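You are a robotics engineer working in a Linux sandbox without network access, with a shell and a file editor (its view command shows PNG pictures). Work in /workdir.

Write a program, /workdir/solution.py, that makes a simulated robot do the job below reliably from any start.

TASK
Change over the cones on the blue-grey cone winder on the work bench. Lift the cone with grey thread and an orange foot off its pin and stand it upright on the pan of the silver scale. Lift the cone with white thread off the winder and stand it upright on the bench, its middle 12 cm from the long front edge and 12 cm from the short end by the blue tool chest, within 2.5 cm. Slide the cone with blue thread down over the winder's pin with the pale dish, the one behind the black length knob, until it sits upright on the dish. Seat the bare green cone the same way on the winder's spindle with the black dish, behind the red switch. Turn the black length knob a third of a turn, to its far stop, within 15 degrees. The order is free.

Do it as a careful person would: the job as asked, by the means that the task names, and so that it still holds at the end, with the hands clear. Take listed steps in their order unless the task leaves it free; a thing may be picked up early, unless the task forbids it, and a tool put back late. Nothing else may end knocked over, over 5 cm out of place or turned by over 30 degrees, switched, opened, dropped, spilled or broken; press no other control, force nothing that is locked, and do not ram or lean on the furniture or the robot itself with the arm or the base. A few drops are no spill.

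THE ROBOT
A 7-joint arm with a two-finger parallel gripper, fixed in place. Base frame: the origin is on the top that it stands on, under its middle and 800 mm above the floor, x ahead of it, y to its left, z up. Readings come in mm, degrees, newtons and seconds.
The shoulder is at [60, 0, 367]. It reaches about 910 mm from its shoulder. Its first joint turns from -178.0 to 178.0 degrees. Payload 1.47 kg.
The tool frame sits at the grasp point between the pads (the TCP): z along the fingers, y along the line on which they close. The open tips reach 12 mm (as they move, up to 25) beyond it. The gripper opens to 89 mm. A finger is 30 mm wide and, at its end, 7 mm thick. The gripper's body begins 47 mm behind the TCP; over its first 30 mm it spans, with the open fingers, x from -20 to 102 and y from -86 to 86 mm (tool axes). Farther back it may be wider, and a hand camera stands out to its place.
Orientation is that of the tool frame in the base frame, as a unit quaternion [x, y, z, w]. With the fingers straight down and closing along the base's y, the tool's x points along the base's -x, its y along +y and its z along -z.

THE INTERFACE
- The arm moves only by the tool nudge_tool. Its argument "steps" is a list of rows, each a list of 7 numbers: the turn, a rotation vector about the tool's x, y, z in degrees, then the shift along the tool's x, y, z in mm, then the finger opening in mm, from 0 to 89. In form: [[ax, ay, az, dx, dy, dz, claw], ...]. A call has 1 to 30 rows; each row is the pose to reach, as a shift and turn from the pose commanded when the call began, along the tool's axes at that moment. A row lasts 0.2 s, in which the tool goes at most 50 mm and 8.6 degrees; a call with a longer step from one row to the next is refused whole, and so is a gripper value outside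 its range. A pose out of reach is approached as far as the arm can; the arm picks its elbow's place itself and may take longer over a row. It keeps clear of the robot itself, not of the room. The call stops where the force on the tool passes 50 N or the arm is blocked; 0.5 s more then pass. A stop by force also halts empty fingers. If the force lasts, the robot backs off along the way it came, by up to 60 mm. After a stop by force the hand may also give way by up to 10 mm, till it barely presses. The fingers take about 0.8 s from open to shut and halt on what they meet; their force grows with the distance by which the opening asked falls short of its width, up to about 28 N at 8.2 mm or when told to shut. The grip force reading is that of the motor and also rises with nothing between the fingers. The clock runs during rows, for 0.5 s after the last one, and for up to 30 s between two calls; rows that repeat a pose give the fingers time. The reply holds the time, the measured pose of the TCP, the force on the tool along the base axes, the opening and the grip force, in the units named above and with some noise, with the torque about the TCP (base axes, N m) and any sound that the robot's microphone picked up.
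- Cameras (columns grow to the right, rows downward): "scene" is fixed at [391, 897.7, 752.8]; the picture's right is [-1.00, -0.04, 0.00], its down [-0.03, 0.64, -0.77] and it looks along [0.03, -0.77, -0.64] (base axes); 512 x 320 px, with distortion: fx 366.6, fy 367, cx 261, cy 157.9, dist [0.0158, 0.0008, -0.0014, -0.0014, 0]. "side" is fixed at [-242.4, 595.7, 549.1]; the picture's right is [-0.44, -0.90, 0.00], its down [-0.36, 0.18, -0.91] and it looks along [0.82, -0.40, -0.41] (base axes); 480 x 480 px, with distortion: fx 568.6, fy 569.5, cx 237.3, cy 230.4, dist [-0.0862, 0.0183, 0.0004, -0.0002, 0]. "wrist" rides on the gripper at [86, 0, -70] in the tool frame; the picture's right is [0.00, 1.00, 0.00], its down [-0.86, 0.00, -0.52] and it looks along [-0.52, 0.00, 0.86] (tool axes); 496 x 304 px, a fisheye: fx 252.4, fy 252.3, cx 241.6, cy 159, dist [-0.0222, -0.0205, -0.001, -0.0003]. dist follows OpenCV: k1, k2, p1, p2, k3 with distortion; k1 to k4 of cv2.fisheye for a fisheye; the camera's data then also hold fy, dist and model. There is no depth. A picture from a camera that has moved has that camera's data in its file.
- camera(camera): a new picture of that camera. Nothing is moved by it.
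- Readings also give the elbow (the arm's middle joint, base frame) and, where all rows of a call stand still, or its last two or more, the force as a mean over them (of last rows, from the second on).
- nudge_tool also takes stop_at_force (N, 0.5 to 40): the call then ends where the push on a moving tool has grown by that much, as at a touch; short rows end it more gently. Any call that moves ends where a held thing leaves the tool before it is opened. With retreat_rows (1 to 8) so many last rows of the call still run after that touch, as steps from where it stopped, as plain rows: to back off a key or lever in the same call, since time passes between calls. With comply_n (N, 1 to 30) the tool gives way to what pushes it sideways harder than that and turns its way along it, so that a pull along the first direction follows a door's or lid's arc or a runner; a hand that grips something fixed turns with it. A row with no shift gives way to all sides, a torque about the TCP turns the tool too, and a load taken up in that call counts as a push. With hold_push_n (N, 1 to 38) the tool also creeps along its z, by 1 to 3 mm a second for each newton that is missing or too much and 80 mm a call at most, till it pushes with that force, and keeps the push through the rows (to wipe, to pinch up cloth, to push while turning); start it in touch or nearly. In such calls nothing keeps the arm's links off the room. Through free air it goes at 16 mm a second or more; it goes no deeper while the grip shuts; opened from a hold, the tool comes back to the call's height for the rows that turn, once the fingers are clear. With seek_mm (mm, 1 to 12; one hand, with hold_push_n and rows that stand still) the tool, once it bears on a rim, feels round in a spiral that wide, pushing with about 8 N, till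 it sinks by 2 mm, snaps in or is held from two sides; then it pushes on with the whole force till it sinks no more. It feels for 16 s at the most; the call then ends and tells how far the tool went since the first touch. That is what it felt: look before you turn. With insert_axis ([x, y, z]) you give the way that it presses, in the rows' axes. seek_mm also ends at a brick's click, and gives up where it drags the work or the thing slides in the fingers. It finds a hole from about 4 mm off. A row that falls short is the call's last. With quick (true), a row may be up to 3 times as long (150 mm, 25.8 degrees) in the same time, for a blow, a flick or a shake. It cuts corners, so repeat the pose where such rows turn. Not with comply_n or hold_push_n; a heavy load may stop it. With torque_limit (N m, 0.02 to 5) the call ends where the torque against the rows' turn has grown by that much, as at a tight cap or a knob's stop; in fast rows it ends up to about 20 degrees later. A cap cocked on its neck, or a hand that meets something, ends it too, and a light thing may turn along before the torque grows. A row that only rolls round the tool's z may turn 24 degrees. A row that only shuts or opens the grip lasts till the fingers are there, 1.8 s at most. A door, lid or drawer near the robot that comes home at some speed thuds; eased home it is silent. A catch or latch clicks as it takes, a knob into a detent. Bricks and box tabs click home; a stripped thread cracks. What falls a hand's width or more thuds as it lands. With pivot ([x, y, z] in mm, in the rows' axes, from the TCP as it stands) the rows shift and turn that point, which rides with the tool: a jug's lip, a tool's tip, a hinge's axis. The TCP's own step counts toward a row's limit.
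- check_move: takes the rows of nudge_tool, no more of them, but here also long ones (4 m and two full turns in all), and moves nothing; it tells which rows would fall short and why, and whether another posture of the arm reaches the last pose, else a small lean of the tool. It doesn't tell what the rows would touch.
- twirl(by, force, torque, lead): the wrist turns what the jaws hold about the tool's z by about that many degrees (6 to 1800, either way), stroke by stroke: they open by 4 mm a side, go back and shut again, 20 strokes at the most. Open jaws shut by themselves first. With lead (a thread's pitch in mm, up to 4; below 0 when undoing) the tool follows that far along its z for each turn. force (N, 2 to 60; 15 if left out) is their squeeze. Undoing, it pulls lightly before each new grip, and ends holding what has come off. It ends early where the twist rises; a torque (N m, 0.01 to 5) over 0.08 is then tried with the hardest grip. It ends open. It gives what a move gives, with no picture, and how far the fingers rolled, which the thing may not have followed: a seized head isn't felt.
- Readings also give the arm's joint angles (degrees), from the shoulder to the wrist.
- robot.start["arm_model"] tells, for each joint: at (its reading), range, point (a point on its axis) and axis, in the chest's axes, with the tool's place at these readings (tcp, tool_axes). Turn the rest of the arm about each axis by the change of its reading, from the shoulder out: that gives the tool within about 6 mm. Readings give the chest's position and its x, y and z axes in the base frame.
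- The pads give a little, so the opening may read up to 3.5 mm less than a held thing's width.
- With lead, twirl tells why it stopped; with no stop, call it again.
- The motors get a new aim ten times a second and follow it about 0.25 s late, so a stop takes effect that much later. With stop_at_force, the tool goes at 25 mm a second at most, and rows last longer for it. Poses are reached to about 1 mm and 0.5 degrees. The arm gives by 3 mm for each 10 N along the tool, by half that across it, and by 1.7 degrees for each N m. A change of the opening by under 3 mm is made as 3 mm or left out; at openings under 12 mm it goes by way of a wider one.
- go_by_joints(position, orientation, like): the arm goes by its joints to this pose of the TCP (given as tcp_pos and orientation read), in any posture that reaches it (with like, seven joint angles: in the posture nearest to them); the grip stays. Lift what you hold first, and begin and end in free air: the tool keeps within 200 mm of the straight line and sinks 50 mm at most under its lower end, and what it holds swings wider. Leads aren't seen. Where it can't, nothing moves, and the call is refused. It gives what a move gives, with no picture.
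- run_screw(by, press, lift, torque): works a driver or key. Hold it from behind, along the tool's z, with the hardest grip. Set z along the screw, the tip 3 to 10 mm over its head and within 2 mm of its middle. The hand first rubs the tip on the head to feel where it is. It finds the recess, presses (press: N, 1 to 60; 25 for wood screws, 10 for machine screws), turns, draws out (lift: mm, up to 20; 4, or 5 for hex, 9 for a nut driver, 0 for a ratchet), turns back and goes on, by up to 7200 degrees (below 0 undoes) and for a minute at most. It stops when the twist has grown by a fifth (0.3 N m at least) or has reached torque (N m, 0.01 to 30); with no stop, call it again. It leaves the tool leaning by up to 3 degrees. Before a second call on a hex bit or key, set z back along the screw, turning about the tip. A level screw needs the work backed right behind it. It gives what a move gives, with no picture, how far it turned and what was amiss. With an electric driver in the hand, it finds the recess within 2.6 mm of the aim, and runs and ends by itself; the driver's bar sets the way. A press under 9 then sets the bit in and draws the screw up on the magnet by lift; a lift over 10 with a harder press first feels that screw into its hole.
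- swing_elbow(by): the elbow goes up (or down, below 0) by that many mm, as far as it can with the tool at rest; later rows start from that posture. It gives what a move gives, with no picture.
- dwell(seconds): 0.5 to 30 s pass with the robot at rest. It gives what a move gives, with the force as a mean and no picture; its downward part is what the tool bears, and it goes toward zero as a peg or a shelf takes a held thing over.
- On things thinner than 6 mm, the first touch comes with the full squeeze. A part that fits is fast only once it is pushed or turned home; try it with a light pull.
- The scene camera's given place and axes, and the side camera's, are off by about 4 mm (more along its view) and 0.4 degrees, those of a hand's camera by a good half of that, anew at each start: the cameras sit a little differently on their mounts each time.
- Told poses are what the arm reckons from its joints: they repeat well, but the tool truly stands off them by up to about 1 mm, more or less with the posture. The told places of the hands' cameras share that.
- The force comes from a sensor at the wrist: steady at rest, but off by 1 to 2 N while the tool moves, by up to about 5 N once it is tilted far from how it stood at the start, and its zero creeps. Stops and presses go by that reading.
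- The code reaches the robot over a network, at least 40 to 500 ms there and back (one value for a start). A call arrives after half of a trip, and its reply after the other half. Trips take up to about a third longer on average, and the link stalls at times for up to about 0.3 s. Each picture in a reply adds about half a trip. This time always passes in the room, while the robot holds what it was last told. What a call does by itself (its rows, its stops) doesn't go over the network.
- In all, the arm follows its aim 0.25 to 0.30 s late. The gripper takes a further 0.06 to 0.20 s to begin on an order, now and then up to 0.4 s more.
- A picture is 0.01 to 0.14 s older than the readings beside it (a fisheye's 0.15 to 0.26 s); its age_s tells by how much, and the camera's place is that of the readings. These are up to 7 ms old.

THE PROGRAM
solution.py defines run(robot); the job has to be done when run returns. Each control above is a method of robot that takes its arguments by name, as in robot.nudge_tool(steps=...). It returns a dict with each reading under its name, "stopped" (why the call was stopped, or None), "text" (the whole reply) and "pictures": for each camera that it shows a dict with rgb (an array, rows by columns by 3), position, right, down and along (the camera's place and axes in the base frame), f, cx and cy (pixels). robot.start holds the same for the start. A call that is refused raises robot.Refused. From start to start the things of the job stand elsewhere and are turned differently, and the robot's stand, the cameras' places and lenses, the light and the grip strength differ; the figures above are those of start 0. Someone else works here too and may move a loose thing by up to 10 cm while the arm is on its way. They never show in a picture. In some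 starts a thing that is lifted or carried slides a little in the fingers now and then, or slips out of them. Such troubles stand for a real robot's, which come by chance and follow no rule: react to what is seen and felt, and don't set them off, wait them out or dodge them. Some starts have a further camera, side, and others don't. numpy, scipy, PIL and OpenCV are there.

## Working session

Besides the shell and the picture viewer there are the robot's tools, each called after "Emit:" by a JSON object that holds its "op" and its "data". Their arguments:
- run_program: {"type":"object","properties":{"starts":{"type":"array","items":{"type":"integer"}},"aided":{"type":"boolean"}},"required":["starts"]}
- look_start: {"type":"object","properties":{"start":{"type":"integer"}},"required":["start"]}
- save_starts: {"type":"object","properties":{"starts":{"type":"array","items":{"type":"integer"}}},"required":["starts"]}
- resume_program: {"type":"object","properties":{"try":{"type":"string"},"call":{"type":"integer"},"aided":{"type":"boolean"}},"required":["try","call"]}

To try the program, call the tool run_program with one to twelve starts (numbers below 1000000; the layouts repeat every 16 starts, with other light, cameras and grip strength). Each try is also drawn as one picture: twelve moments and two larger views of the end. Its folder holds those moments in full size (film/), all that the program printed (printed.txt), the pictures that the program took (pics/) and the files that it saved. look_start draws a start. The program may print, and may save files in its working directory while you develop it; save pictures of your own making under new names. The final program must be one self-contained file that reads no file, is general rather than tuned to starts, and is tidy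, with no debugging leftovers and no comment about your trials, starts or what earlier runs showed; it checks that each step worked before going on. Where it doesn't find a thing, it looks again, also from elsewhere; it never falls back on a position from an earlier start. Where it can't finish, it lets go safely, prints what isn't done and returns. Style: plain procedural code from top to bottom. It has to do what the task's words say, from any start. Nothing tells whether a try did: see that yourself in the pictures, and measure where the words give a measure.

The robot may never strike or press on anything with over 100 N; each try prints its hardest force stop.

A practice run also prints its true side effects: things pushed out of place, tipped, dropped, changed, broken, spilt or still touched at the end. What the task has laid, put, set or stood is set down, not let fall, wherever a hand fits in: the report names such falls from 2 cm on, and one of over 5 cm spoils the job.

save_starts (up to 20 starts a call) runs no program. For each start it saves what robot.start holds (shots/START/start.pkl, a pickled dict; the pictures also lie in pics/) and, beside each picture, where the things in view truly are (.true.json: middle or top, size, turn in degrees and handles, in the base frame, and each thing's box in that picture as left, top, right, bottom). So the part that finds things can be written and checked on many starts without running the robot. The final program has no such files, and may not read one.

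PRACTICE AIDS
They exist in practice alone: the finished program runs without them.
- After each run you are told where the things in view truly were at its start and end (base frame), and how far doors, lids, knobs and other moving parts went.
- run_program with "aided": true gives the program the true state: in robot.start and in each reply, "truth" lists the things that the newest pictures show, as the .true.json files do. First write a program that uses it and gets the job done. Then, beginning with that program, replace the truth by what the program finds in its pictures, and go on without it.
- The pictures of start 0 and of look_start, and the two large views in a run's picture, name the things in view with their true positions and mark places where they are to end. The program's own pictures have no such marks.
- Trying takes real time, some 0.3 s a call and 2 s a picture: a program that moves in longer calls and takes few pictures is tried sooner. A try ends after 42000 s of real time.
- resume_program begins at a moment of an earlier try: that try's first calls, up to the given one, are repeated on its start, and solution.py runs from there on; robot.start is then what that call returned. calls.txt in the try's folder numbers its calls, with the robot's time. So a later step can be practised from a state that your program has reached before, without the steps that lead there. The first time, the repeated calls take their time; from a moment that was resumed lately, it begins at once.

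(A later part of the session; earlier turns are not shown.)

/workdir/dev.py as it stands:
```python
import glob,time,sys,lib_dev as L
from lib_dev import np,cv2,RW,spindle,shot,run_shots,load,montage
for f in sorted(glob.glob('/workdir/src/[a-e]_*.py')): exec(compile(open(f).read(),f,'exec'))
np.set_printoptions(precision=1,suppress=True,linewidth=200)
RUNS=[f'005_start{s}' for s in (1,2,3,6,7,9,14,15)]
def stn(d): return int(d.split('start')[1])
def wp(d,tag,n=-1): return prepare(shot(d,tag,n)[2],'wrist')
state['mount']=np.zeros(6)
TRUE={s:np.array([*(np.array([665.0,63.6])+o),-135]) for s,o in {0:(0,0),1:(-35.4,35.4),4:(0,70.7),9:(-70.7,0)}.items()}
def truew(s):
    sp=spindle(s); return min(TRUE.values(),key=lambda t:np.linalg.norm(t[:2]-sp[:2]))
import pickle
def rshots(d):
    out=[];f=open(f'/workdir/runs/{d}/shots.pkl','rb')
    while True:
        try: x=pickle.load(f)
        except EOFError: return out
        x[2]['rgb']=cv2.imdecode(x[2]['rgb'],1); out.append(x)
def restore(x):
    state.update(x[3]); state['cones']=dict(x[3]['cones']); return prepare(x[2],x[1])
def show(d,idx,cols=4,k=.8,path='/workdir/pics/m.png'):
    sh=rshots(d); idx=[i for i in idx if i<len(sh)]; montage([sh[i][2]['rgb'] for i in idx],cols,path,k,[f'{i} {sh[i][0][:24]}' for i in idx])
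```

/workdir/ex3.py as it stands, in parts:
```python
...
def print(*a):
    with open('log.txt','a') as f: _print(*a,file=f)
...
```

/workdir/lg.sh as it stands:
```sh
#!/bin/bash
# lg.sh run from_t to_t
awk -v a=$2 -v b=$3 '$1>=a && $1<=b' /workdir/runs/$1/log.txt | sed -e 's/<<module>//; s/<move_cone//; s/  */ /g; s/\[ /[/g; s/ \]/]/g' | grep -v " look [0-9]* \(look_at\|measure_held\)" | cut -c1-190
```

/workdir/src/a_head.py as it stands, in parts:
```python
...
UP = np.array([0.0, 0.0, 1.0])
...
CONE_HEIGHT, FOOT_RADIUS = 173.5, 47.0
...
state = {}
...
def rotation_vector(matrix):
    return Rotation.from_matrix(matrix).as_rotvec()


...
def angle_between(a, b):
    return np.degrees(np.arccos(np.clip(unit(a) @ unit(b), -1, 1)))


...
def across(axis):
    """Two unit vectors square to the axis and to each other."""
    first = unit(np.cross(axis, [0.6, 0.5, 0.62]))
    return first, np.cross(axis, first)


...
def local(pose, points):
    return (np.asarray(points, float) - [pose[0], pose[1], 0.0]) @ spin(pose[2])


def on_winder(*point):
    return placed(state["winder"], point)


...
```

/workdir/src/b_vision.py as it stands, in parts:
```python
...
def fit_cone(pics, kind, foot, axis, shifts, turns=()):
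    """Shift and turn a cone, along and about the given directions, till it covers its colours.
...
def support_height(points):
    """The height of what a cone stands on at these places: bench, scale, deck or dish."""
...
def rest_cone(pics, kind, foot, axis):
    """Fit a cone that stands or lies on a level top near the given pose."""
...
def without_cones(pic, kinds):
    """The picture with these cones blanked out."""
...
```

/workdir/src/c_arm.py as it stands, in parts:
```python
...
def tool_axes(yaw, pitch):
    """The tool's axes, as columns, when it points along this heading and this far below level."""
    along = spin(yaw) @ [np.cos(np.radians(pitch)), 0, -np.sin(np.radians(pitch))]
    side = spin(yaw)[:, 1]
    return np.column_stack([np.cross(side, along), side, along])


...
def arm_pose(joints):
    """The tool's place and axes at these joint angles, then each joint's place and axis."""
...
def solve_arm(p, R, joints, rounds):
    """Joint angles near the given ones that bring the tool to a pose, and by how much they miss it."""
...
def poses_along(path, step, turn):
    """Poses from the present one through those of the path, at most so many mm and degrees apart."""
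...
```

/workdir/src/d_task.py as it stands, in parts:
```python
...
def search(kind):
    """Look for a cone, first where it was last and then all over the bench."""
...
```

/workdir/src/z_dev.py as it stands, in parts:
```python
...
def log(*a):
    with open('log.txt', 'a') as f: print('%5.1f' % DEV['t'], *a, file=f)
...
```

```bash
cd /workdir && ./lg.sh 006_start7 70 330 | grep -v "plan_route\|next_step" | cut -c1-150 | head -120
```

```text
 74.8 #42 travel<put n 22 [-0.7 0.4 366.2] yaw -28 pitch 90 F [0.0, 0.2, -0.6] w 32.4 q [20 21 -13 84 5 75 -145] 
 74.8 measure_held ([0.96], '[1.7 -0. 124.4] pitch 90.0 foot [-0.8 -0.7 241.8] tilt 0.4 ERR [0.5 -0.3 3.8] true tilt 0') (0.1s)
 76.9 #44 put n 5 [-0.6 1.2 340.7] yaw -29 pitch 90 F [0.0, 0.0, -0.2] w 32.4 q [20 22 -13 87 5 72 -145] 
 81.9 #45 lower_onto<put n 22 [-0.2 1.3 234.] yaw -29 pitch 90 F [-0.2, -0.1, -0.2] w 32.4 q [19 27 -11 97 6 57 -146] 
 85.0 #46 lower_onto<put n 19 [-0.7 0.7 215.2] yaw -28 pitch 89 F [-0.9, 1.5, -0.3] w 32.4 q [21 28 -13 98 7 55 -147] stopped in row 12: the force on 
 85.0 measure_held ([0.97], '[1. -0. 124.9] pitch 90.0 foot [0.7 -0.8 90.3] tilt 0.6 ERR [1.6 0. 2.3] true tilt 1') (0.2s)
 86.6 #48 set_fingers<release<put n 1 [-0.4 2.3 215.4] yaw -28 pitch 90 F [-0.1, -0.3, 0.1] w 51.6 q [21 28 -13 98 7 54 -147] 
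 88.5 #49 release<put n 6 [0.1 1.7 295.] yaw -28 pitch 90 F [0.0, -0.2, -0.1] w 51.6 q [20 23 -13 92 5 65 -146] 
 88.5 #50 look 20 release<put
 88.5 find_cone ('green', 1, [0.87, 0.98], '[-0.7 -0.1 85.] tilt 0.0 ERR [1.3 -1.8 0.] true tilt 0') (0.1s)
 88.5 best_pose yaw -44 pitch 38 z 178 open 69 gap 3.6 (0.3s)
 92.2 #51 travel<approach<take n 7 [-116. -83.3 309.2] yaw -41 pitch 65 F [0.1, 0.0, -0.1] w 68.4 q [43 28 -18 88 -17 57 -102] 
 92.2 find_cone ('white', 1, [0.78, 0.86], '[-124. 14.3 82.7] tilt 3.8 ERR [-1.7 -0.3 4.5] true tilt 4') (0.1s)
 92.2 find_cone ('white', 1, [0.77, 0.9], '[-123.9 15.8 79.] tilt 4.3 ERR [1.5 -3.2 0.8] true tilt 4') (0.1s)
 92.2 find_cone ('white', 1, [0.77, 0.86], '[-123.9 14.3 82.9] tilt 3.6 ERR [-1.6 -0.1 4.7] true tilt 4') (0.1s)
 92.2 find_cone ('white', 1, [0.77, 0.86], '[-123.5 14.5 82.1] tilt 3.7 ERR [-1.3 -1. 3.9] true tilt 4') (0.1s)
 92.2 best_pose yaw -38 pitch 35 z 172 open 69 gap 4.1 (0.3s)
 96.5 #56 travel<approach<take n 5 [-104.1 -68.1 186.7] yaw -38 pitch 35 F [0.1, 0.2, 0.0] w 68.4 q [64 43 -38 105 -55 33 -57] 
 96.5 find_cone ('white', 1, [0.0], None) (0.0s)
 96.5 TROUBLE the white cone is not where it was
100.9 #58 let_go<_run_code n 9 [-91.2 -153.1 202.] yaw -38 pitch 35 F [0.4, 0.1, 0.1] w 68.4 q [73 36 -36 110 -54 42 -53] 
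104.0 #59 travel<look_from<search n 11 [95.3 -37.8 381.] yaw -11 pitch 90 F [0.1, -0.5, 0.0] w 68.4 q [46 0 -40 108 0 72 -163] 
104.0 #60 look 26 look_from<search
106.1 #61 travel<look_from<search n 6 [10.2 -185.6 379.3] yaw -11 pitch 90 F [-0.3, -0.7, 0.1] w 68.4 q [54 2 -28 106 1 72 -143] 
106.1 #62 look 27 look_from<search
106.1 find_cone ('white', 2, [0.79, 0.87], '[-122.6 16. 78.4] tilt 3.5 ERR [1.1 -3.1 0.3] true tilt 4') (0.3s)
106.1 best_pose yaw -44 pitch 37 z 178 open 69 gap 3.5 (0.3s)
109.1 #63 travel<approach<take n 7 [-117. -83.9 309.] yaw -42 pitch 65 F [0.0, 0.0, 0.3] w 68.4 q [57 32 -36 88 -6 55 -109] 
109.1 find_cone ('white', 1, [0.78, 0.89], '[-124.2 14.1 80.9] tilt 4.0 ERR [-0.5 -1. 2.7] true tilt 4') (0.2s)
109.1 find_cone ('white', 1, [0.78, 0.87], '[-123.9 14. 82.1] tilt 3.9 ERR [-1.1 -0.8 4.] true tilt 4') (0.1s)
109.1 best_pose yaw -38 pitch 36 z 172 open 69 gap 3.8 (0.3s)
112.1 #66 travel<approach<take n 5 [-103.7 -68.4 187.] yaw -38 pitch 36 F [0.3, 0.3, 0.0] w 68.4 q [79 54 -57 108 -26 23 -74] 
112.1 find_cone ('white', 1, [-0.01, 0.0], None) (0.1s)
112.1 TROUBLE the white cone is not where it was
116.6 #68 let_go<_run_code n 9 [-89.5 -152.2 202.3] yaw -38 pitch 36 F [0.2, 0.1, -0.1] w 68.4 q [92 49 -59 113 -27 30 -70] 
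120.1 #69 travel<look_from<search n 11 [95.6 -37.8 379.6] yaw -10 pitch 90 F [-0.1, -0.2, -0.1] w 68.4 q [74 1 -68 108 1 72 -163] 
120.1 #70 look 31 look_from<search
122.5 #71 travel<look_from<search n 6 [9.3 -186.4 379.] yaw -10 pitch 90 F [-0.1, -0.1, 0.0] w 68.4 q [80 3 -54 106 2 72 -144] 
122.5 #72 look 32 look_from<search
122.5 find_cone ('white', 2, [0.79, 0.87], '[-122. 15.5 79.4] tilt 3.4 ERR [-0.2 -2.9 1.3] true tilt 4') (0.2s)
122.5 best_pose yaw -44 pitch 36 z 179 open 69 gap 4.3 (0.3s)
125.4 #73 travel<approach<take n 7 [-115.6 -83.9 308.8] yaw -41 pitch 65 F [-0.1, 0.3, -0.2] w 68.4 q [69 40 -54 88 10 56 -118] 
125.4 find_cone ('white', 1, [0.78, 0.89], '[-124.5 14.4 79.8] tilt 3.7 ERR [0.2 -0.6 1.6] true tilt 4') (0.1s)
125.4 find_cone ('white', 1, [0.78, 0.9], '[-124.2 15.6 79.6] tilt 4.1 ERR [1.1 -2.3 1.4] true tilt 4') (0.1s)
125.4 best_pose yaw -44 pitch 37 z 179 open 69 gap 3.4 (0.3s)
128.1 #76 travel<approach<take n 5 [-111.8 -65.6 196.] yaw -44 pitch 37 F [0.3, -0.1, 0.6] w 68.4 q [84 65 -64 102 3 29 -93] 
128.1 find_cone ('white', 1, [0.84, 0.94], '[-125.1 14.8 78.3] tilt 4.0 ERR [-0.2 -0.3 0.1] true tilt 4') (0.1s)
128.1 find_cone ('white', 1, [0.87, 0.93], '[-125.6 15.8 79.7] tilt 4.0 ERR [0.5 -0.4 1.5] true tilt 4') (0.1s)
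128.1 find_cone ('white', 2, [0.83, 0.92], '[-125. 15.2 80.] tilt 4.0 ERR [0.6 -1.1 1.8] true tilt 4') (0.3s)
128.1 best_pose yaw -38 pitch 36 z 170 open 69 gap 2.8 (0.3s)
130.2 #79 travel<take n 1 [-105.3 -67.7 183.7] yaw -39 pitch 36 F [0.1, 0.2, -0.1] w 68.4 q [85 65 -64 108 2 21 -93] 
134.4 #80 take n 9 [-118.1 16.5 169.4] yaw -39 pitch 36 F [-4.0, 0.9, 1.9] w 69.1 q [71 68 -60 98 3 18 -98] 
134.4 #81 look 37 take
136.7 #82 set_fingers<take n 1 [-118.8 17.7 169.5] yaw -38 pitch 36 F [0.2, 0.5, 0.1] w 43.9 q [70 68 -60 99 3 16 -98] 
142.9 #83 lift_clear n 18 [-68.3 -68.4 249.6] yaw -38 pitch 36 F [0.2, 0.1, -0.9] w 43.9 q [94 57 -73 118 1 21 -98] 
142.9 measure_held ([0.83, 0.91], '[81.4 -0. 25.2] pitch 22.7 foot [-70.7 -96.1 169.] tilt 13.7 ERR [-6.6 5.4 8.7] true tilt 4') (0.1s)
142.9 best_pose yaw 13 pitch 23 z 85 open 63 gap 13.5 (0.0s)
148.2 #85 travel<put n 19 [-219.1 -409.8 129.7] yaw 13 pitch 23 F [0.0, 0.0, -0.8] w 43.9 q [112 87 -68 103 -4 -4 -85] 
148.2 measure_held ([0.95], '[75. -0. 51.] pitch 35.7 foot [-234.4 -400.3 40.8] tilt 12.9 ERR [-2.2 1.3 0.7] true tilt 12') (0.1s)
149.8 #87 put n 3 [-213.7 -412.6 115.6] yaw 13 pitch 36 F [0.3, -0.3, -1.2] w 43.9 q [103 71 -56 102 -12 -2 -95] 
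153.4 #88 lower_onto<put n 19 [-214.7 -411.8 92.1] yaw 13 pitch 36 F [0.0, 0.4, 0.1] w 43.7 q [102 74 -56 100 -11 -2 -93] stopped in row 15: the force
153.4 measure_held ([0.93], '[74.8 -0. 50.5] pitch 35.7 foot [-212.5 -413.1 1.9] tilt 0.1 ERR [-0.6 1.2 0.9] true tilt 1') (0.1s)
155.0 #90 set_fingers<release<put n 1 [-214. -412.6 92.1] yaw 13 pitch 36 F [-0.1, 0.0, -0.2] w 62.9 q [102 74 -56 100 -11 -2 -93] 
158.0 #91 release<put n 6 [-141.6 -455.8 107.2] yaw 13 pitch 35 F [0.1, 0.1, -0.4] w 62.9 q [103 54 -46 107 -77 13 -40] 
158.0 #92 look 41 release<put
158.0 find_cone ('white', 1, [0.88, 0.9], '[-215.4 -410.1 0.] tilt 0.0 ERR [4.6 1.1 0.] true tilt 0') (0.1s)
162.9 #93 travel<turn_knob n 19 [-146.7 -161.3 315.8] yaw -45 pitch 90 F [-0.1, 0.3, 0.4] w 29.5 q [43 38 -22 67 14 77 -113] 
164.8 #94 look_at_knob<turn_knob n 5 [-184.5 -118.6 185.7] yaw -45 pitch 90 F [0.2, -0.1, -0.1] w 29.5 q [38 57 -21 57 19 69 -116] 
164.8 read_knob 2.0 (0.2s)
166.1 #96 turn_knob<_run_code n 1 [-185.1 -120.1 185.9] yaw -47 pitch 90 F [-0.2, -0.2, 0.0] w 29.5 q [38 56 -21 58 19 68 -114] 
169.6 #97 turn_knob<_run_code n 7 [-185. -119.9 116.5] yaw -47 pitch 90 F [-0.4, -0.3, 0.2] w 29.5 q [37 62 -19 59 19 62 -114] 
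170.8 #98 set_fingers<turn_knob n 1 [-185.9 -119.8 116.1] yaw -47 pitch 90 F [4.3, 1.6, 0.2] w 10.1 q [37 62 -19 59 19 62 -114] 
172.7 #99 set_fingers<turn_knob n 1 [-185.9 -119.8 116.1] yaw -47 pitch 90 F [-0.1, -0.4, 0.2] w 13.9 q [37 62 -19 59 19 62 -114] 
178.6 #100 turn_knob<_run_code n 27 [-184. -124.6 116.3] yaw -178 pitch 89 F [-3.7, -0.4, 1.2] w 16.8 q [46 67 -38 58 39 67 10] stopped in row 27: the
179.9 #101 set_fingers<turn_knob n 1 [-184.7 -124.3 116.3] yaw -179 pitch 89 F [-0.2, -0.1, 0.0] w 29.5 q [46 67 -38 58 39 67 10] 
181.6 #102 turn_knob<_run_code n 5 [-184.8 -119.8 186.] yaw -179 pitch 89 F [0.0, -0.1, -0.1] w 29.5 q [45 62 -39 55 36 74 11] 
182.9 #103 look_at_knob<turn_knob n 3 [-185.5 -120.4 186.4] yaw -165 pitch 90 F [0.1, -0.1, 0.1] w 29.5 q [45 60 -37 57 34 72 -2] 
182.9 read_knob 122.0 (0.2s)
186.0 #105 turn_knob<_run_code n 10 [-184.1 -119.6 215.4] yaw -105 pitch 90 F [-0.3, -0.1, -0.1] w 29.5 q [40 56 -26 56 23 73 -58] 
188.8 #106 turn_knob<_run_code n 10 [-146.2 -160.8 316.5] yaw -45 pitch 90 F [0.1, 0.1, 0.8] w 29.5 q [42 38 -20 67 12 77 -112] 
188.8 best_pose yaw 5 pitch 28 z 90 open 86 gap 28.3 (0.1s)
191.6 #107 travel<approach<take n 10 [-8.1 -379.9 230.6] yaw 5 pitch 65 F [-0.1, 0.1, 0.2] w 85.9 q [70 3 -15 136 -39 30 -98] 
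191.6 find_cone ('blue', 1, [0.92, 0.93], '[-85.2 -315.3 0.] tilt 0.0 ERR [1.5 -2. 0.] true tilt 0') (0.1s)
191.6 find_cone ('blue', 1, [0.91, 0.93], '[-86.4 -314.4 0.] tilt 0.0 ERR [2.9 -1.8 0.] true tilt 0') (0.1s)
191.6 best_pose yaw 5 pitch 28 z 90 open 86 gap 28.3 (0.1s)
194.5 #110 travel<approach<take n 7 [-21.9 -368.7 104.8] yaw 5 pitch 28 F [0.2, 0.1, -0.2] w 85.9 q [86 33 -20 132 -106 46 -15] 
194.5 find_cone ('blue', 1, [0.93, 0.93], '[-86.1 -317. 0.] tilt 0.0 ERR [0.9 -0.1 0.] true tilt 0') (0.1s)
194.5 find_cone ('blue', 1, [0.93, 0.93], '[-87.6 -314.7 0.] tilt 0.0 ERR [3.6 -0.7 0.] true tilt 0') (0.1s)
194.5 find_cone ('blue', 2, [0.93, 0.93], '[-86.9 -314.7 0.] tilt 0.0 ERR [3.1 -1.2 0.] true tilt 0') (0.2s)
194.5 best_pose yaw 5 pitch 28 z 90 open 86 gap 28.3 (0.1s)
196.3 #113 travel<take n 1 [-21.3 -370.3 104.4] yaw 5 pitch 28 F [0.2, 0.3, -0.4] w 85.9 q [86 33 -20 132 -105 46 -15] 
200.5 #114 take n 9 [-87. -314.3 90.8] yaw 5 pitch 28 F [-0.3, 0.0, 0.0] w 85.9 q [78 41 -23 121 -113 39 -14] 
200.5 #115 look 48 take
202.9 #116 set_fingers<take n 1 [-87. -314.2 90.8] yaw 5 pitch 28 F [-0.3, -0.1, 2.6] w 61.7 q [78 41 -23 121 -113 39 -14] 
209.7 #117 lift_clear n 18 [-173.9 -264.5 170.7] yaw 5 pitch 28 F [0.0, 0.2, -2.4] w 60.5 q [70 39 -28 108 -108 28 -30] 
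209.7 measure_held ([0.56, 0.96], '[80.3 0. 42.4] pitch 28.0 foot [-173.6 -264.8 79.9] tilt 0.1 ERR [13.8 2.7 78.9] true tilt 1') (0.2s)
209.7 best_pose yaw -20 pitch 28 z 170 open 80 gap 27.6 (0.0s)
212.7 #119 travel<put n 8 [-124.4 -96. 296.1] yaw -20 pitch 18 F [0.2, 0.4, -2.1] w 58.1 q [67 28 -35 112 -93 42 -44] 
212.7 measure_held ([0.2], '[80.3 0. 42.4] pitch 28.0 foot [-131.1 -81.5 206.7] tilt 10.3 ERR [28. -20.8 79.4] true tilt 16') (0.1s)
216.6 #121 put n 13 [-153.6 -35.6 294.] yaw -20 pitch 18 F [0.2, 0.2, -2.2] w 58.1 q [60 36 -37 102 -92 34 -46] 
216.6 measure_held ([0.2], '[80.3 0. 42.4] pitch 28.0 foot [-160. -21.6 204.5] tilt 9.9 ERR [28.4 -20.9 79.3] true tilt 16') (0.1s)
220.0 #123 put n 11 [-170.7 1.1 253.9] yaw -20 pitch 28 F [0.6, -0.4, 3.7] w 58.1 q [47 42 -31 93 -79 24 -60] 
221.2 #124 lower_onto<put n 12 [-170.6 1.4 253.2] yaw -20 pitch 28 F [0.6, 0.3, -0.5] w 58.1 q [47 42 -31 93 -80 24 -60] stopped in row 3: the force o
221.2 measure_held ([0.2], '[80.3 0. 42.4] pitch 28.0 foot [-170.6 0.7 162.4] tilt 0.3 ERR [42.4 -25.7 71.4] true tilt 26') (0.1s)
222.9 #126 lower_onto<put n 12 [-170.2 1.1 252.7] yaw -20 pitch 28 F [0.9, 0.2, -1.2] w 58.1 q [47 42 -31 93 -79 25 -60] stopped in row 4: the force o
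222.9 measure_held ([0.2], '[80.3 0. 42.4] pitch 28.0 foot [-170.2 0.7 161.9] tilt 0.2 ERR [42.9 -25.8 70.9] true tilt 27') (0.1s)
224.7 #128 lower_onto<put n 12 [-170.4 1.3 251.7] yaw -20 pitch 28 F [0.0, 0.4, -1.3] w 57.6 q [47 42 -30 93 -79 25 -60] stopped in row 4: the force o
224.7 measure_held ([0.2], '[80.3 0. 42.4] pitch 28.0 foot [-170.4 0.6 160.9] tilt 0.3 ERR [44.1 -26.8 69.9] true tilt 28') (0.2s)
224.7 TROUBLE the blue cone would not go down onto its place
226.4 #130 let_go<_run_code n 30 [-170.2 1.1 251.7] yaw -20 pitch 28 F [0.5, 0.1, -0.4] w 57.6 q [47 42 -30 93 -80 25 -60] stopped in row 3: the force
227.4 #131 set_fingers<release<let_go n 1 [-169.7 0.4 251.3] yaw -20 pitch 28 F [0.2, 0.2, -0.4] w 79.9 q [47 42 -30 93 -80 25 -60] 
229.5 #132 release<let_go n 6 [-134.3 -75.8 266.6] yaw -20 pitch 28 F [0.1, -1.3, 0.7] w 80.4 q [57 30 -30 107 -83 33 -55] 
229.5 #133 look 55 release<let_go
229.5 find_cone ('blue', 1, [-0.79, -0.79], None) (0.1s)
229.5 TROUBLE the blue cone is not where it was
234.0 #134 let_go<_run_code n 9 [-97.9 -153.9 281.1] yaw -20 pitch 28 F [0.2, -0.2, -0.5] w 79.9 q [66 20 -27 118 -83 43 -53] 
236.9 #135 travel<look_from<search n 11 [77.1 -59.8 381.] yaw -8 pitch 90 F [-0.2, 0.0, 0.1] w 79.9 q [47 1 -37 107 1 72 -163] 
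236.9 #136 look 56 look_from<search
239.1 #137 travel<look_from<search n 6 [3.4 -204. 379.4] yaw -8 pitch 90 F [-0.1, -0.4, 0.2] w 79.9 q [55 2 -26 106 1 72 -144] 
239.1 #138 look 57 look_from<search
```

```bash
cd /workdir && python3 -c "
exec(open('dev.py').read())
show('006_start7',[24,25,34,38,48,49,50,52,55,57,58,59],cols=4,k=.75)"; ./lg.sh 006_start7 239 275 | cut -c1-170 | head -20
```

```text
239.1 #137 travel<look_from<search n 6 [3.4 -204. 379.4] yaw -8 pitch 90 F [-0.1, -0.4, 0.2] w 79.9 q [55 2 -26 106 1 72 -144] 
239.1 #138 look 57 look_from<search
239.1 find_cone ('blue', 2, [0.51, 0.51, 0.51], None) (1.4s)
239.1 plan_route [[-30, -400, 380]] gap 50 (0.0s)
242.8 #139 travel<look_from<search n 7 [-30. -399.4 379.7] yaw 15 pitch 90 F [-0.3, 0.2, 0.3] w 79.9 q [64 5 -12 102 1 72 -143] 
242.8 #140 look 58 look_from<search
242.8 find_cone ('blue', 2, [0.44, 0.44, 0.88], '[-163.9 -105.1 89.9] tilt 19.2 ERR [1.4 -1.6 0.3] true tilt 20') (1.4s)
242.8 best_pose yaw -12 pitch 18 z 175 open 86 gap 25.9 (0.2s)
242.8 plan_route [[-101, -182, 320]] gap 50 (0.0s)
247.1 #141 travel<approach<take n 8 [-101. -182.6 319.1] yaw -6 pitch 65 F [-0.2, 0.0, -0.2] w 85.9 q [54 13 -21 111 -18 40 -128] 
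247.1 find_cone ('blue', 1, [0.37, 0.43, 0.93], None) (0.7s)
247.1 TROUBLE the blue cone is not where it was
251.9 #143 let_go<_run_code n 9 [-79.1 -209.1 392.1] yaw -6 pitch 65 F [-0.2, 0.0, -0.5] w 85.9 q [56 4 -19 109 -20 51 -127] 
251.9 next_step blue (0.0s)
251.9 plan_route [[47, -108, 380]] gap 50 (0.0s)
253.8 #144 travel<look_from<search n 6 [46.1 -107.8 379.7] yaw 0 pitch 90 F [-0.2, -0.1, 0.0] w 85.9 q [43 1 -27 108 0 72 -164] 
253.8 #145 look 60 look_from<search
253.8 plan_route [[-15, -275, 380]] gap 50 (0.0s)
255.9 #146 travel<look_from<search n 6 [-15.7 -275.3 379.5] yaw 0 pitch 90 F [-0.1, -0.1, 0.1] w 85.9 q [52 3 -15 105 1 73 -143] 
255.9 #147 look 61 look_from<search
```

View /workdir/pics/m.png

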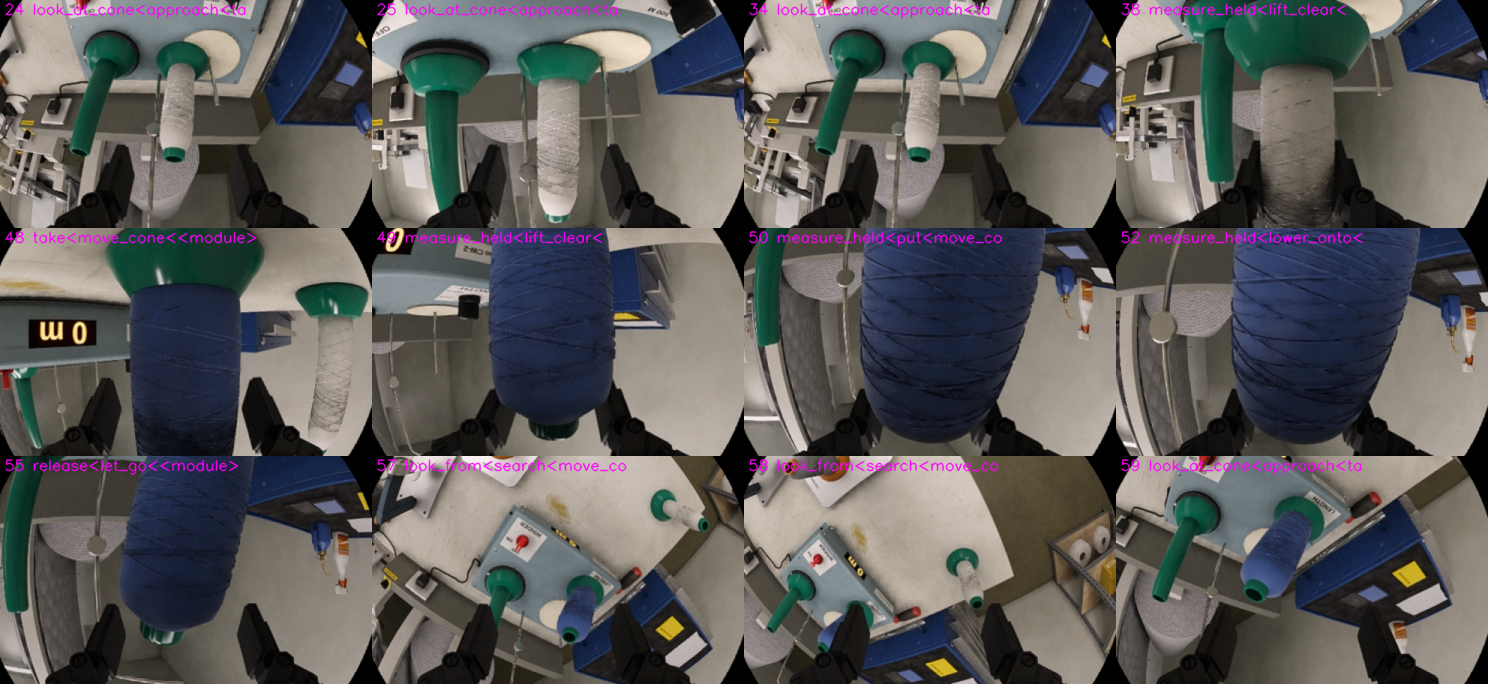

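```bash
cd /workdir && cat > t8.py <<'E'
exec(open('dev.py').read())
sh=rshots('006_start7')
pic=restore(sh[25])
for k in state['cones']:
    print(k, without_cones(pic,[k])['open'].mean().round(2), pic['open'].mean().round(2))
pic=restore(sh[59]); kind='blue'
best=rest_cone([pic],kind,*state['cones'][kind]); print(local(state['winder'],best[0]),best[2])
foot,axis,match=fit_cone([pic],kind,*best[:2],np.eye(3),across(best[1]))
print(local(state['winder'],foot),angle_between(axis,UP),match,foot[2]-FOOT_RADIUS*np.hypot(*axis[:2]),support_height(foot))
print(local(state['winder'],state['cones'][kind][0]))
E
python3 t8.py; cat t2.py | head -40; cat lib_dev.py
```

```text
blue 0.06 0.87
white 0.76 0.87
grey 0.87 0.87
green 0.79 0.87
[-156.2  -94.1   75. ] 0.35927418383730436
[-164.6 -105.4   93.1] 19.931181500080125 0.9270901299325647 77.06059320828305 75.0
[-163.9 -105.1   89.9]
exec(open('dev.py').read())
import pickle,os
def calib(d):
    f=f'runs/{d}/calib.pkl'
    if os.path.exists(f): state.update(pickle.load(open(f,'rb'))); return
    state['mount']=np.zeros(6)
    pics=[wp(d,k) for k in ('over1','over2','over3')]
    state['winder']=spot_winder(pics[2:]); measure_winder(pics)
    pickle.dump({k:state[k] for k in('mount','winder')},open(f,'wb'))
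def true_cones(d):
    """per shot: kind->(centre,tilt)"""
    out=[];last={}
    for tag,cam,p,tp,o,T in run_shots(d):
        T=T['things'] if isinstance(T,dict) else T
        cur={}
        th=[t for t in T if t['name']=='thread cone']
        for t in T:
            k={'wound bobbin cone':'grey','empty cone':'green'}.get(t['name'])
            if k: cur[k]=(np.array(t['centre']),t['tilt'])
        for t in th:
            c=np.array(t['centre']); uv=L.project(p,c)[0].round().astype(int)
            h,w=p['rgb'].shape[:2]
            if 'white' in last and 'blue' in last:
                job='white' if 'white' in tag or 'goal' in tag else 'blue' if 'blue' in tag or 'pin' in tag else None
                dist={k:np.linalg.norm(last[k][0]-c) for k in('white','blue')}
                k=min(dist,key=dist.get)
                if job and np.linalg.norm(c-tp)<30: k=job
            else: k='white' if c[2]>120 else 'blue'
            cur[k]=(c,t['tilt'])
        last.update(cur); out.append(cur)
    return out
def draw(pic,kind,foot,axis,col=(255,255,0)):
    im=pic.setdefault('draw',pic['rgb'].copy())
    for uv,c in cone_outlines(pic,kind,foot,axis):
        cv2.polylines(im,[cv2.convexHull(np.round(uv*16).astype(np.int32))],True,col,1,cv2.LINE_AA,4)
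    return im
XY=np.eye(3)[:2]
if __name__=='__main__':
  rng=np.random.default_rng(0)
  for d in RUNS:
import json,pickle,numpy as np,cv2,glob,os
def load(s): return pickle.load(open(f'/workdir/shots/{s}/start.pkl','rb'))
def truth(s):
    out={}
    for f in glob.glob(f'/workdir/shots/{s}/pics/*.true.json'):
        for t in json.load(open(f))['things']:
            k=(t['name'],tuple(t.get('centre',t.get('top',[]))))
            out[k]=t
    return list(out.values())
def project(p,P):
    P=np.atleast_2d(np.asarray(P,float))-p['position']
    x,y,z=P@p['right'],P@p['down'],P@p['along']
    d=p['dist']
    if p['model']=='fisheye':
        r=np.hypot(x,y); th=np.arctan2(r,z); t2=th*th
        s=th*(1+t2*(d[0]+t2*(d[1]+t2*(d[2]+t2*d[3]))))/np.maximum(r,1e-9)
        a,b=x*s,y*s
    else:
        x,y=x/z,y/z; r2=x*x+y*y; k=1+r2*(d[0]+r2*(d[1]+r2*d[4]))
        a=x*k+2*d[2]*x*y+d[3]*(r2+2*x*x); b=y*k+d[2]*(r2+2*y*y)+2*d[3]*x*y
    return np.stack([p['cx']+p['f']*a,p['cy']+p['fy']*b],-1)
def ray(p,uv):
    uv=np.atleast_2d(np.asarray(uv,float))
    K=np.array([[p['f'],0,p['cx']],[0,p['fy'],p['cy']],[0,0,1]])
    if p['model']=='fisheye':
        a=(uv[:,0]-p['cx'])/p['f']; b=(uv[:,1]-p['cy'])/p['fy']; rd=np.hypot(a,b); th=rd.copy(); d=p['dist']
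        for _ in range(20):
            t2=th*th; th=rd/(1+t2*(d[0]+t2*(d[1]+t2*(d[2]+t2*d[3]))))
        s=np.sin(th)/np.maximum(rd,1e-9); v=np.stack([a*s,b*s,np.cos(th)],-1)
    else:
        n=cv2.undistortPoints(uv[:,None],K,np.array(p['dist']))[:,0]; v=np.c_[n,np.ones(len(n))]
    v=v@np.array([p['right'],p['down'],p['along']])
    return v/np.linalg.norm(v,axis=1,keepdims=True)
RW=np.array([[-1,1,0],[-1,-1,0],[0,0,2**.5]])/2**.5   # columns: winder X,Y,Z
def spindle(s):
    for t in truth(s%16):
        if t['name']=='winder spindle seat': return np.array(t['top'][:2]+[0.])
def tri(obs):
    A=np.zeros((3,3));b=np.zeros(3)
    for o,d in obs:
        M=np.eye(3)-np.outer(d,d);A+=M;b+=M@o
    x=np.linalg.solve(A,b)
    return x,[round(float(np.linalg.norm(np.cross(x-o,d))),1) for o,d in obs]
def shots(run): return pickle.load(open(glob.glob(f'/workdir/runs/{run}_*/shots.pkl')[0],'rb'))
def montage(ims,cols,path,k=1,labels=None):
    ims=[cv2.resize(i,None,fx=k,fy=k,interpolation=cv2.INTER_CUBIC if k>1 else cv2.INTER_AREA) if k!=1 else i.copy() for i in ims]
    h=max(i.shape[0] for i in ims);w=max(i.shape[1] for i in ims);rows=-(-len(ims)//cols)
    m=np.zeros((rows*h,cols*w,3),np.uint8)
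    for n,i in enumerate(ims):
        if i.ndim==2: i=np.dstack([i]*3)
        y,x=n//cols*h,n%cols*w; m[y:y+i.shape[0],x:x+i.shape[1]]=i
        if labels: cv2.putText(m,str(labels[n]),(x+4,y+14),0,.5,(255,0,255),1,cv2.LINE_AA)
    cv2.imwrite(path,m[...,::-1])
def ortho(p,org,ex,ey,xr,yr,res=1.):
    xs=np.arange(xr[0],xr[1],res);ys=np.arange(yr[1],yr[0],-res)
    X,Y=np.meshgrid(xs,ys);P=org+X[...,None]*np.array(ex)+Y[...,None]*np.array(ey)
    uv=project(p,P.reshape(-1,3)).reshape(*X.shape,2).astype(np.float32)
    return cv2.remap(p['rgb'],uv[...,0],uv[...,1],cv2.INTER_CUBIC)
def grid(im,xr,yr,res,step=10):
    im=im.copy()
    for x in range(int(np.ceil(xr[0]/step))*step,xr[1],step):
        for y in range(int(np.ceil(yr[0]/step))*step,yr[1],step):
            cv2.circle(im,(int(round((x-xr[0])/res)),int(round((yr[1]-y)/res))),1,(255,0,0) if x%(5*step)==0 or y%(5*step)==0 else (0,255,255),-1)
    return im
def side_view(p,c,xr,zr,res):
    d=np.array(c,float)-p['position'];d[2]=0;d/=np.linalg.norm(d)
    return grid(ortho(p,np.array([c[0],c[1],0.]),[d[1],-d[0],0],[0,0,1],xr,zr,res),xr,zr,res)
def run_shots(d): return pickle.load(open(f'/workdir/runs/{d}/shots.pkl','rb'))
def shot(d,tag,n=-1): return [x for x in run_shots(d) if x[0]==tag][n]
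```

```bash
cd /workdir && cat > t8.py <<'E'
exec(open('dev.py').read())
import re
for d in ('006_start7',):
  sh=rshots(d); restore(sh[-1])
  prev=None; straight=False
  for line in open(f'runs/{d}/log.txt'):
    if 'plan_route' in line: straight=line.count('],')==0
    m=re.search(r'#(\d+) (\S+) n (\d+) \[(.*?)\] yaw (\S+) pitch (\S+) .* q \[(.*?)\]',line)
    if not m: continue
    p=on_winder(*map(float,m[4].split())); R=tool_axes(float(m[5]),90 if m[6]=='nan' else float(m[6])); q=np.array(m[7].split(),float)
    if prev and straight and m[2].startswith('travel') and int(m[3])>4:
        out=[]
        for mode in (0,1):
            state['p'],state['R'],j=prev
            for a,B in poses_along([(p,R)],10,2):
                if mode: j,_=solve_arm(a,B,j,8)
                else:
                  for _ in range(3):
                    place,axes,pts,h=arm_pose(j); miss=np.r_[a-place,300*rotation_vector(B@axes.T)]
                    J=np.vstack([np.cross(h,place-pts).T,300*h.T]); j=j+np.degrees(np.linalg.pinv(J)@miss)
            out.append(np.round(j-q).astype(int))
        print(m[1],q.astype(int),*out)
    prev=p,R,q
E
python3 t8.py | head -24; python3 -c "import scipy,numpy,cv2,sys;print(scipy.__version__,numpy.__version__,cv2.__version__,sys.version)"; nproc
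```

```text
5 [  42  -35   -3  139   -2   75 -125] [-2  0  2  0  1  0 -1] [-3  0  3  0  2  0 -1]
7 [  35   16   -7   94    2   70 -112] [ 2 -1  0  2 -1 -1  1] [-5 -1  7  2 -3 -1  2]
9 [  18   20  -11   86    4   73 -145] [ 1  1 -1  0  1  1  0] [-8  1 11  0 -4  1  2]
56 [ 64  43 -38 105 -55  33 -57] [-2  0  2 -2  1  4 -4] [-30  -6  37  -4 -21  20   4]
59 [  46    0  -40  108    0   72 -163] [ 2  0 -2  0  0  0  0] [-39   0  39   0   0   0   1]
61 [  54    2  -28  106    1   72 -143] [ 2  0 -2  1  0  0  0] [-27  -1  29   1  -1   0   1]
63 [  57   32  -36   88   -6   55 -109] [-2  0  3 -1 -2  1  2] [-27  -4  35  -1 -21   5  13]
66 [ 79  54 -57 108 -26  23 -74] [-3 -2  3 -2 -3  4 -2] [-45 -17  56  -7 -49  29  21]
69 [  74    1  -68  108    1   72 -163] [ 1  0  0  0  0  0 -1] [-67  -1  67   0  -1   0   0]
71 [  80    3  -54  106    2   72 -144] [ 4  0 -4  0  1  0 -1] [-53  -1  55   0  -2   0   1]
73 [  69   40  -54   88   10   56 -118] [ 1 -1 -1  0  0 -1 -1] [-40 -13  53   0 -37   3  21]
76 [ 84  65 -64 102   3  29 -93] [-2  0  0 -2 -1  5 -1] [-49 -26  63  -7 -70  28  36]
107 [ 70   3 -15 136 -39  30 -98] [ 1  0 -1  0  1  0  0] [-16   0  15   0  -1   0   0]
110 [  86   33  -20  132 -106   46  -15] [-3 -1  3  1  0  2  0] [-19  -2  20   1  -3   9  -2]
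119 [ 67  28 -35 112 -93  42 -44] [ 1  0 -2  0  1 -1  0] [-30  -4  35   0  -8  12  -2]
135 [  47    1  -37  107    1   72 -163] [ 2  0 -2  0  0  0  1] [-36   0  37   0  -1   0   1]
137 [  55    2  -26  106    1   72 -144] [ 2  0 -2  0  0  0  1] [-26   0  27   0  -1   0   1]
139 [  64    5  -12  102    1   72 -143] [ 2  1 -3  0  1  1 -1] [-12   0  12   0  -1   1   0]
141 [  54   13  -21  111  -18   40 -128] [ 2  0 -2  0  1 -1  0] [-19  -1  20   0  -7   1   5]
144 [  43    1  -27  108    0   72 -164] [ 2  0 -2 -1  1  0  0] [-26   0  27  -1   0   0   1]
146 [  52    3  -15  105    1   73 -143] [ 2  0 -1  0  0 -1  0] [-15   0  16   0  -1  -1   1]
148 [  51   14  -18  108  -20   42 -122] [ 2  0 -1  0  1  0  1] [-15   0  17   0  -6   2   5]
151 [  40    1  -23  108    0   72 -163] [ 1  0 -2 -1  0  0  0] [-23   0  22  -1   0   0   0]
153 [  49    3  -11  105    0   72 -142] [ 1  0 -2  0  1  0 -1] [-12   0  11   0   0   0   0]
1.16.1 2.3.5 4.12.0 3.13.15 (main, Aug  5 2026, 12:25:43) [GCC 15.3.0]
2
```

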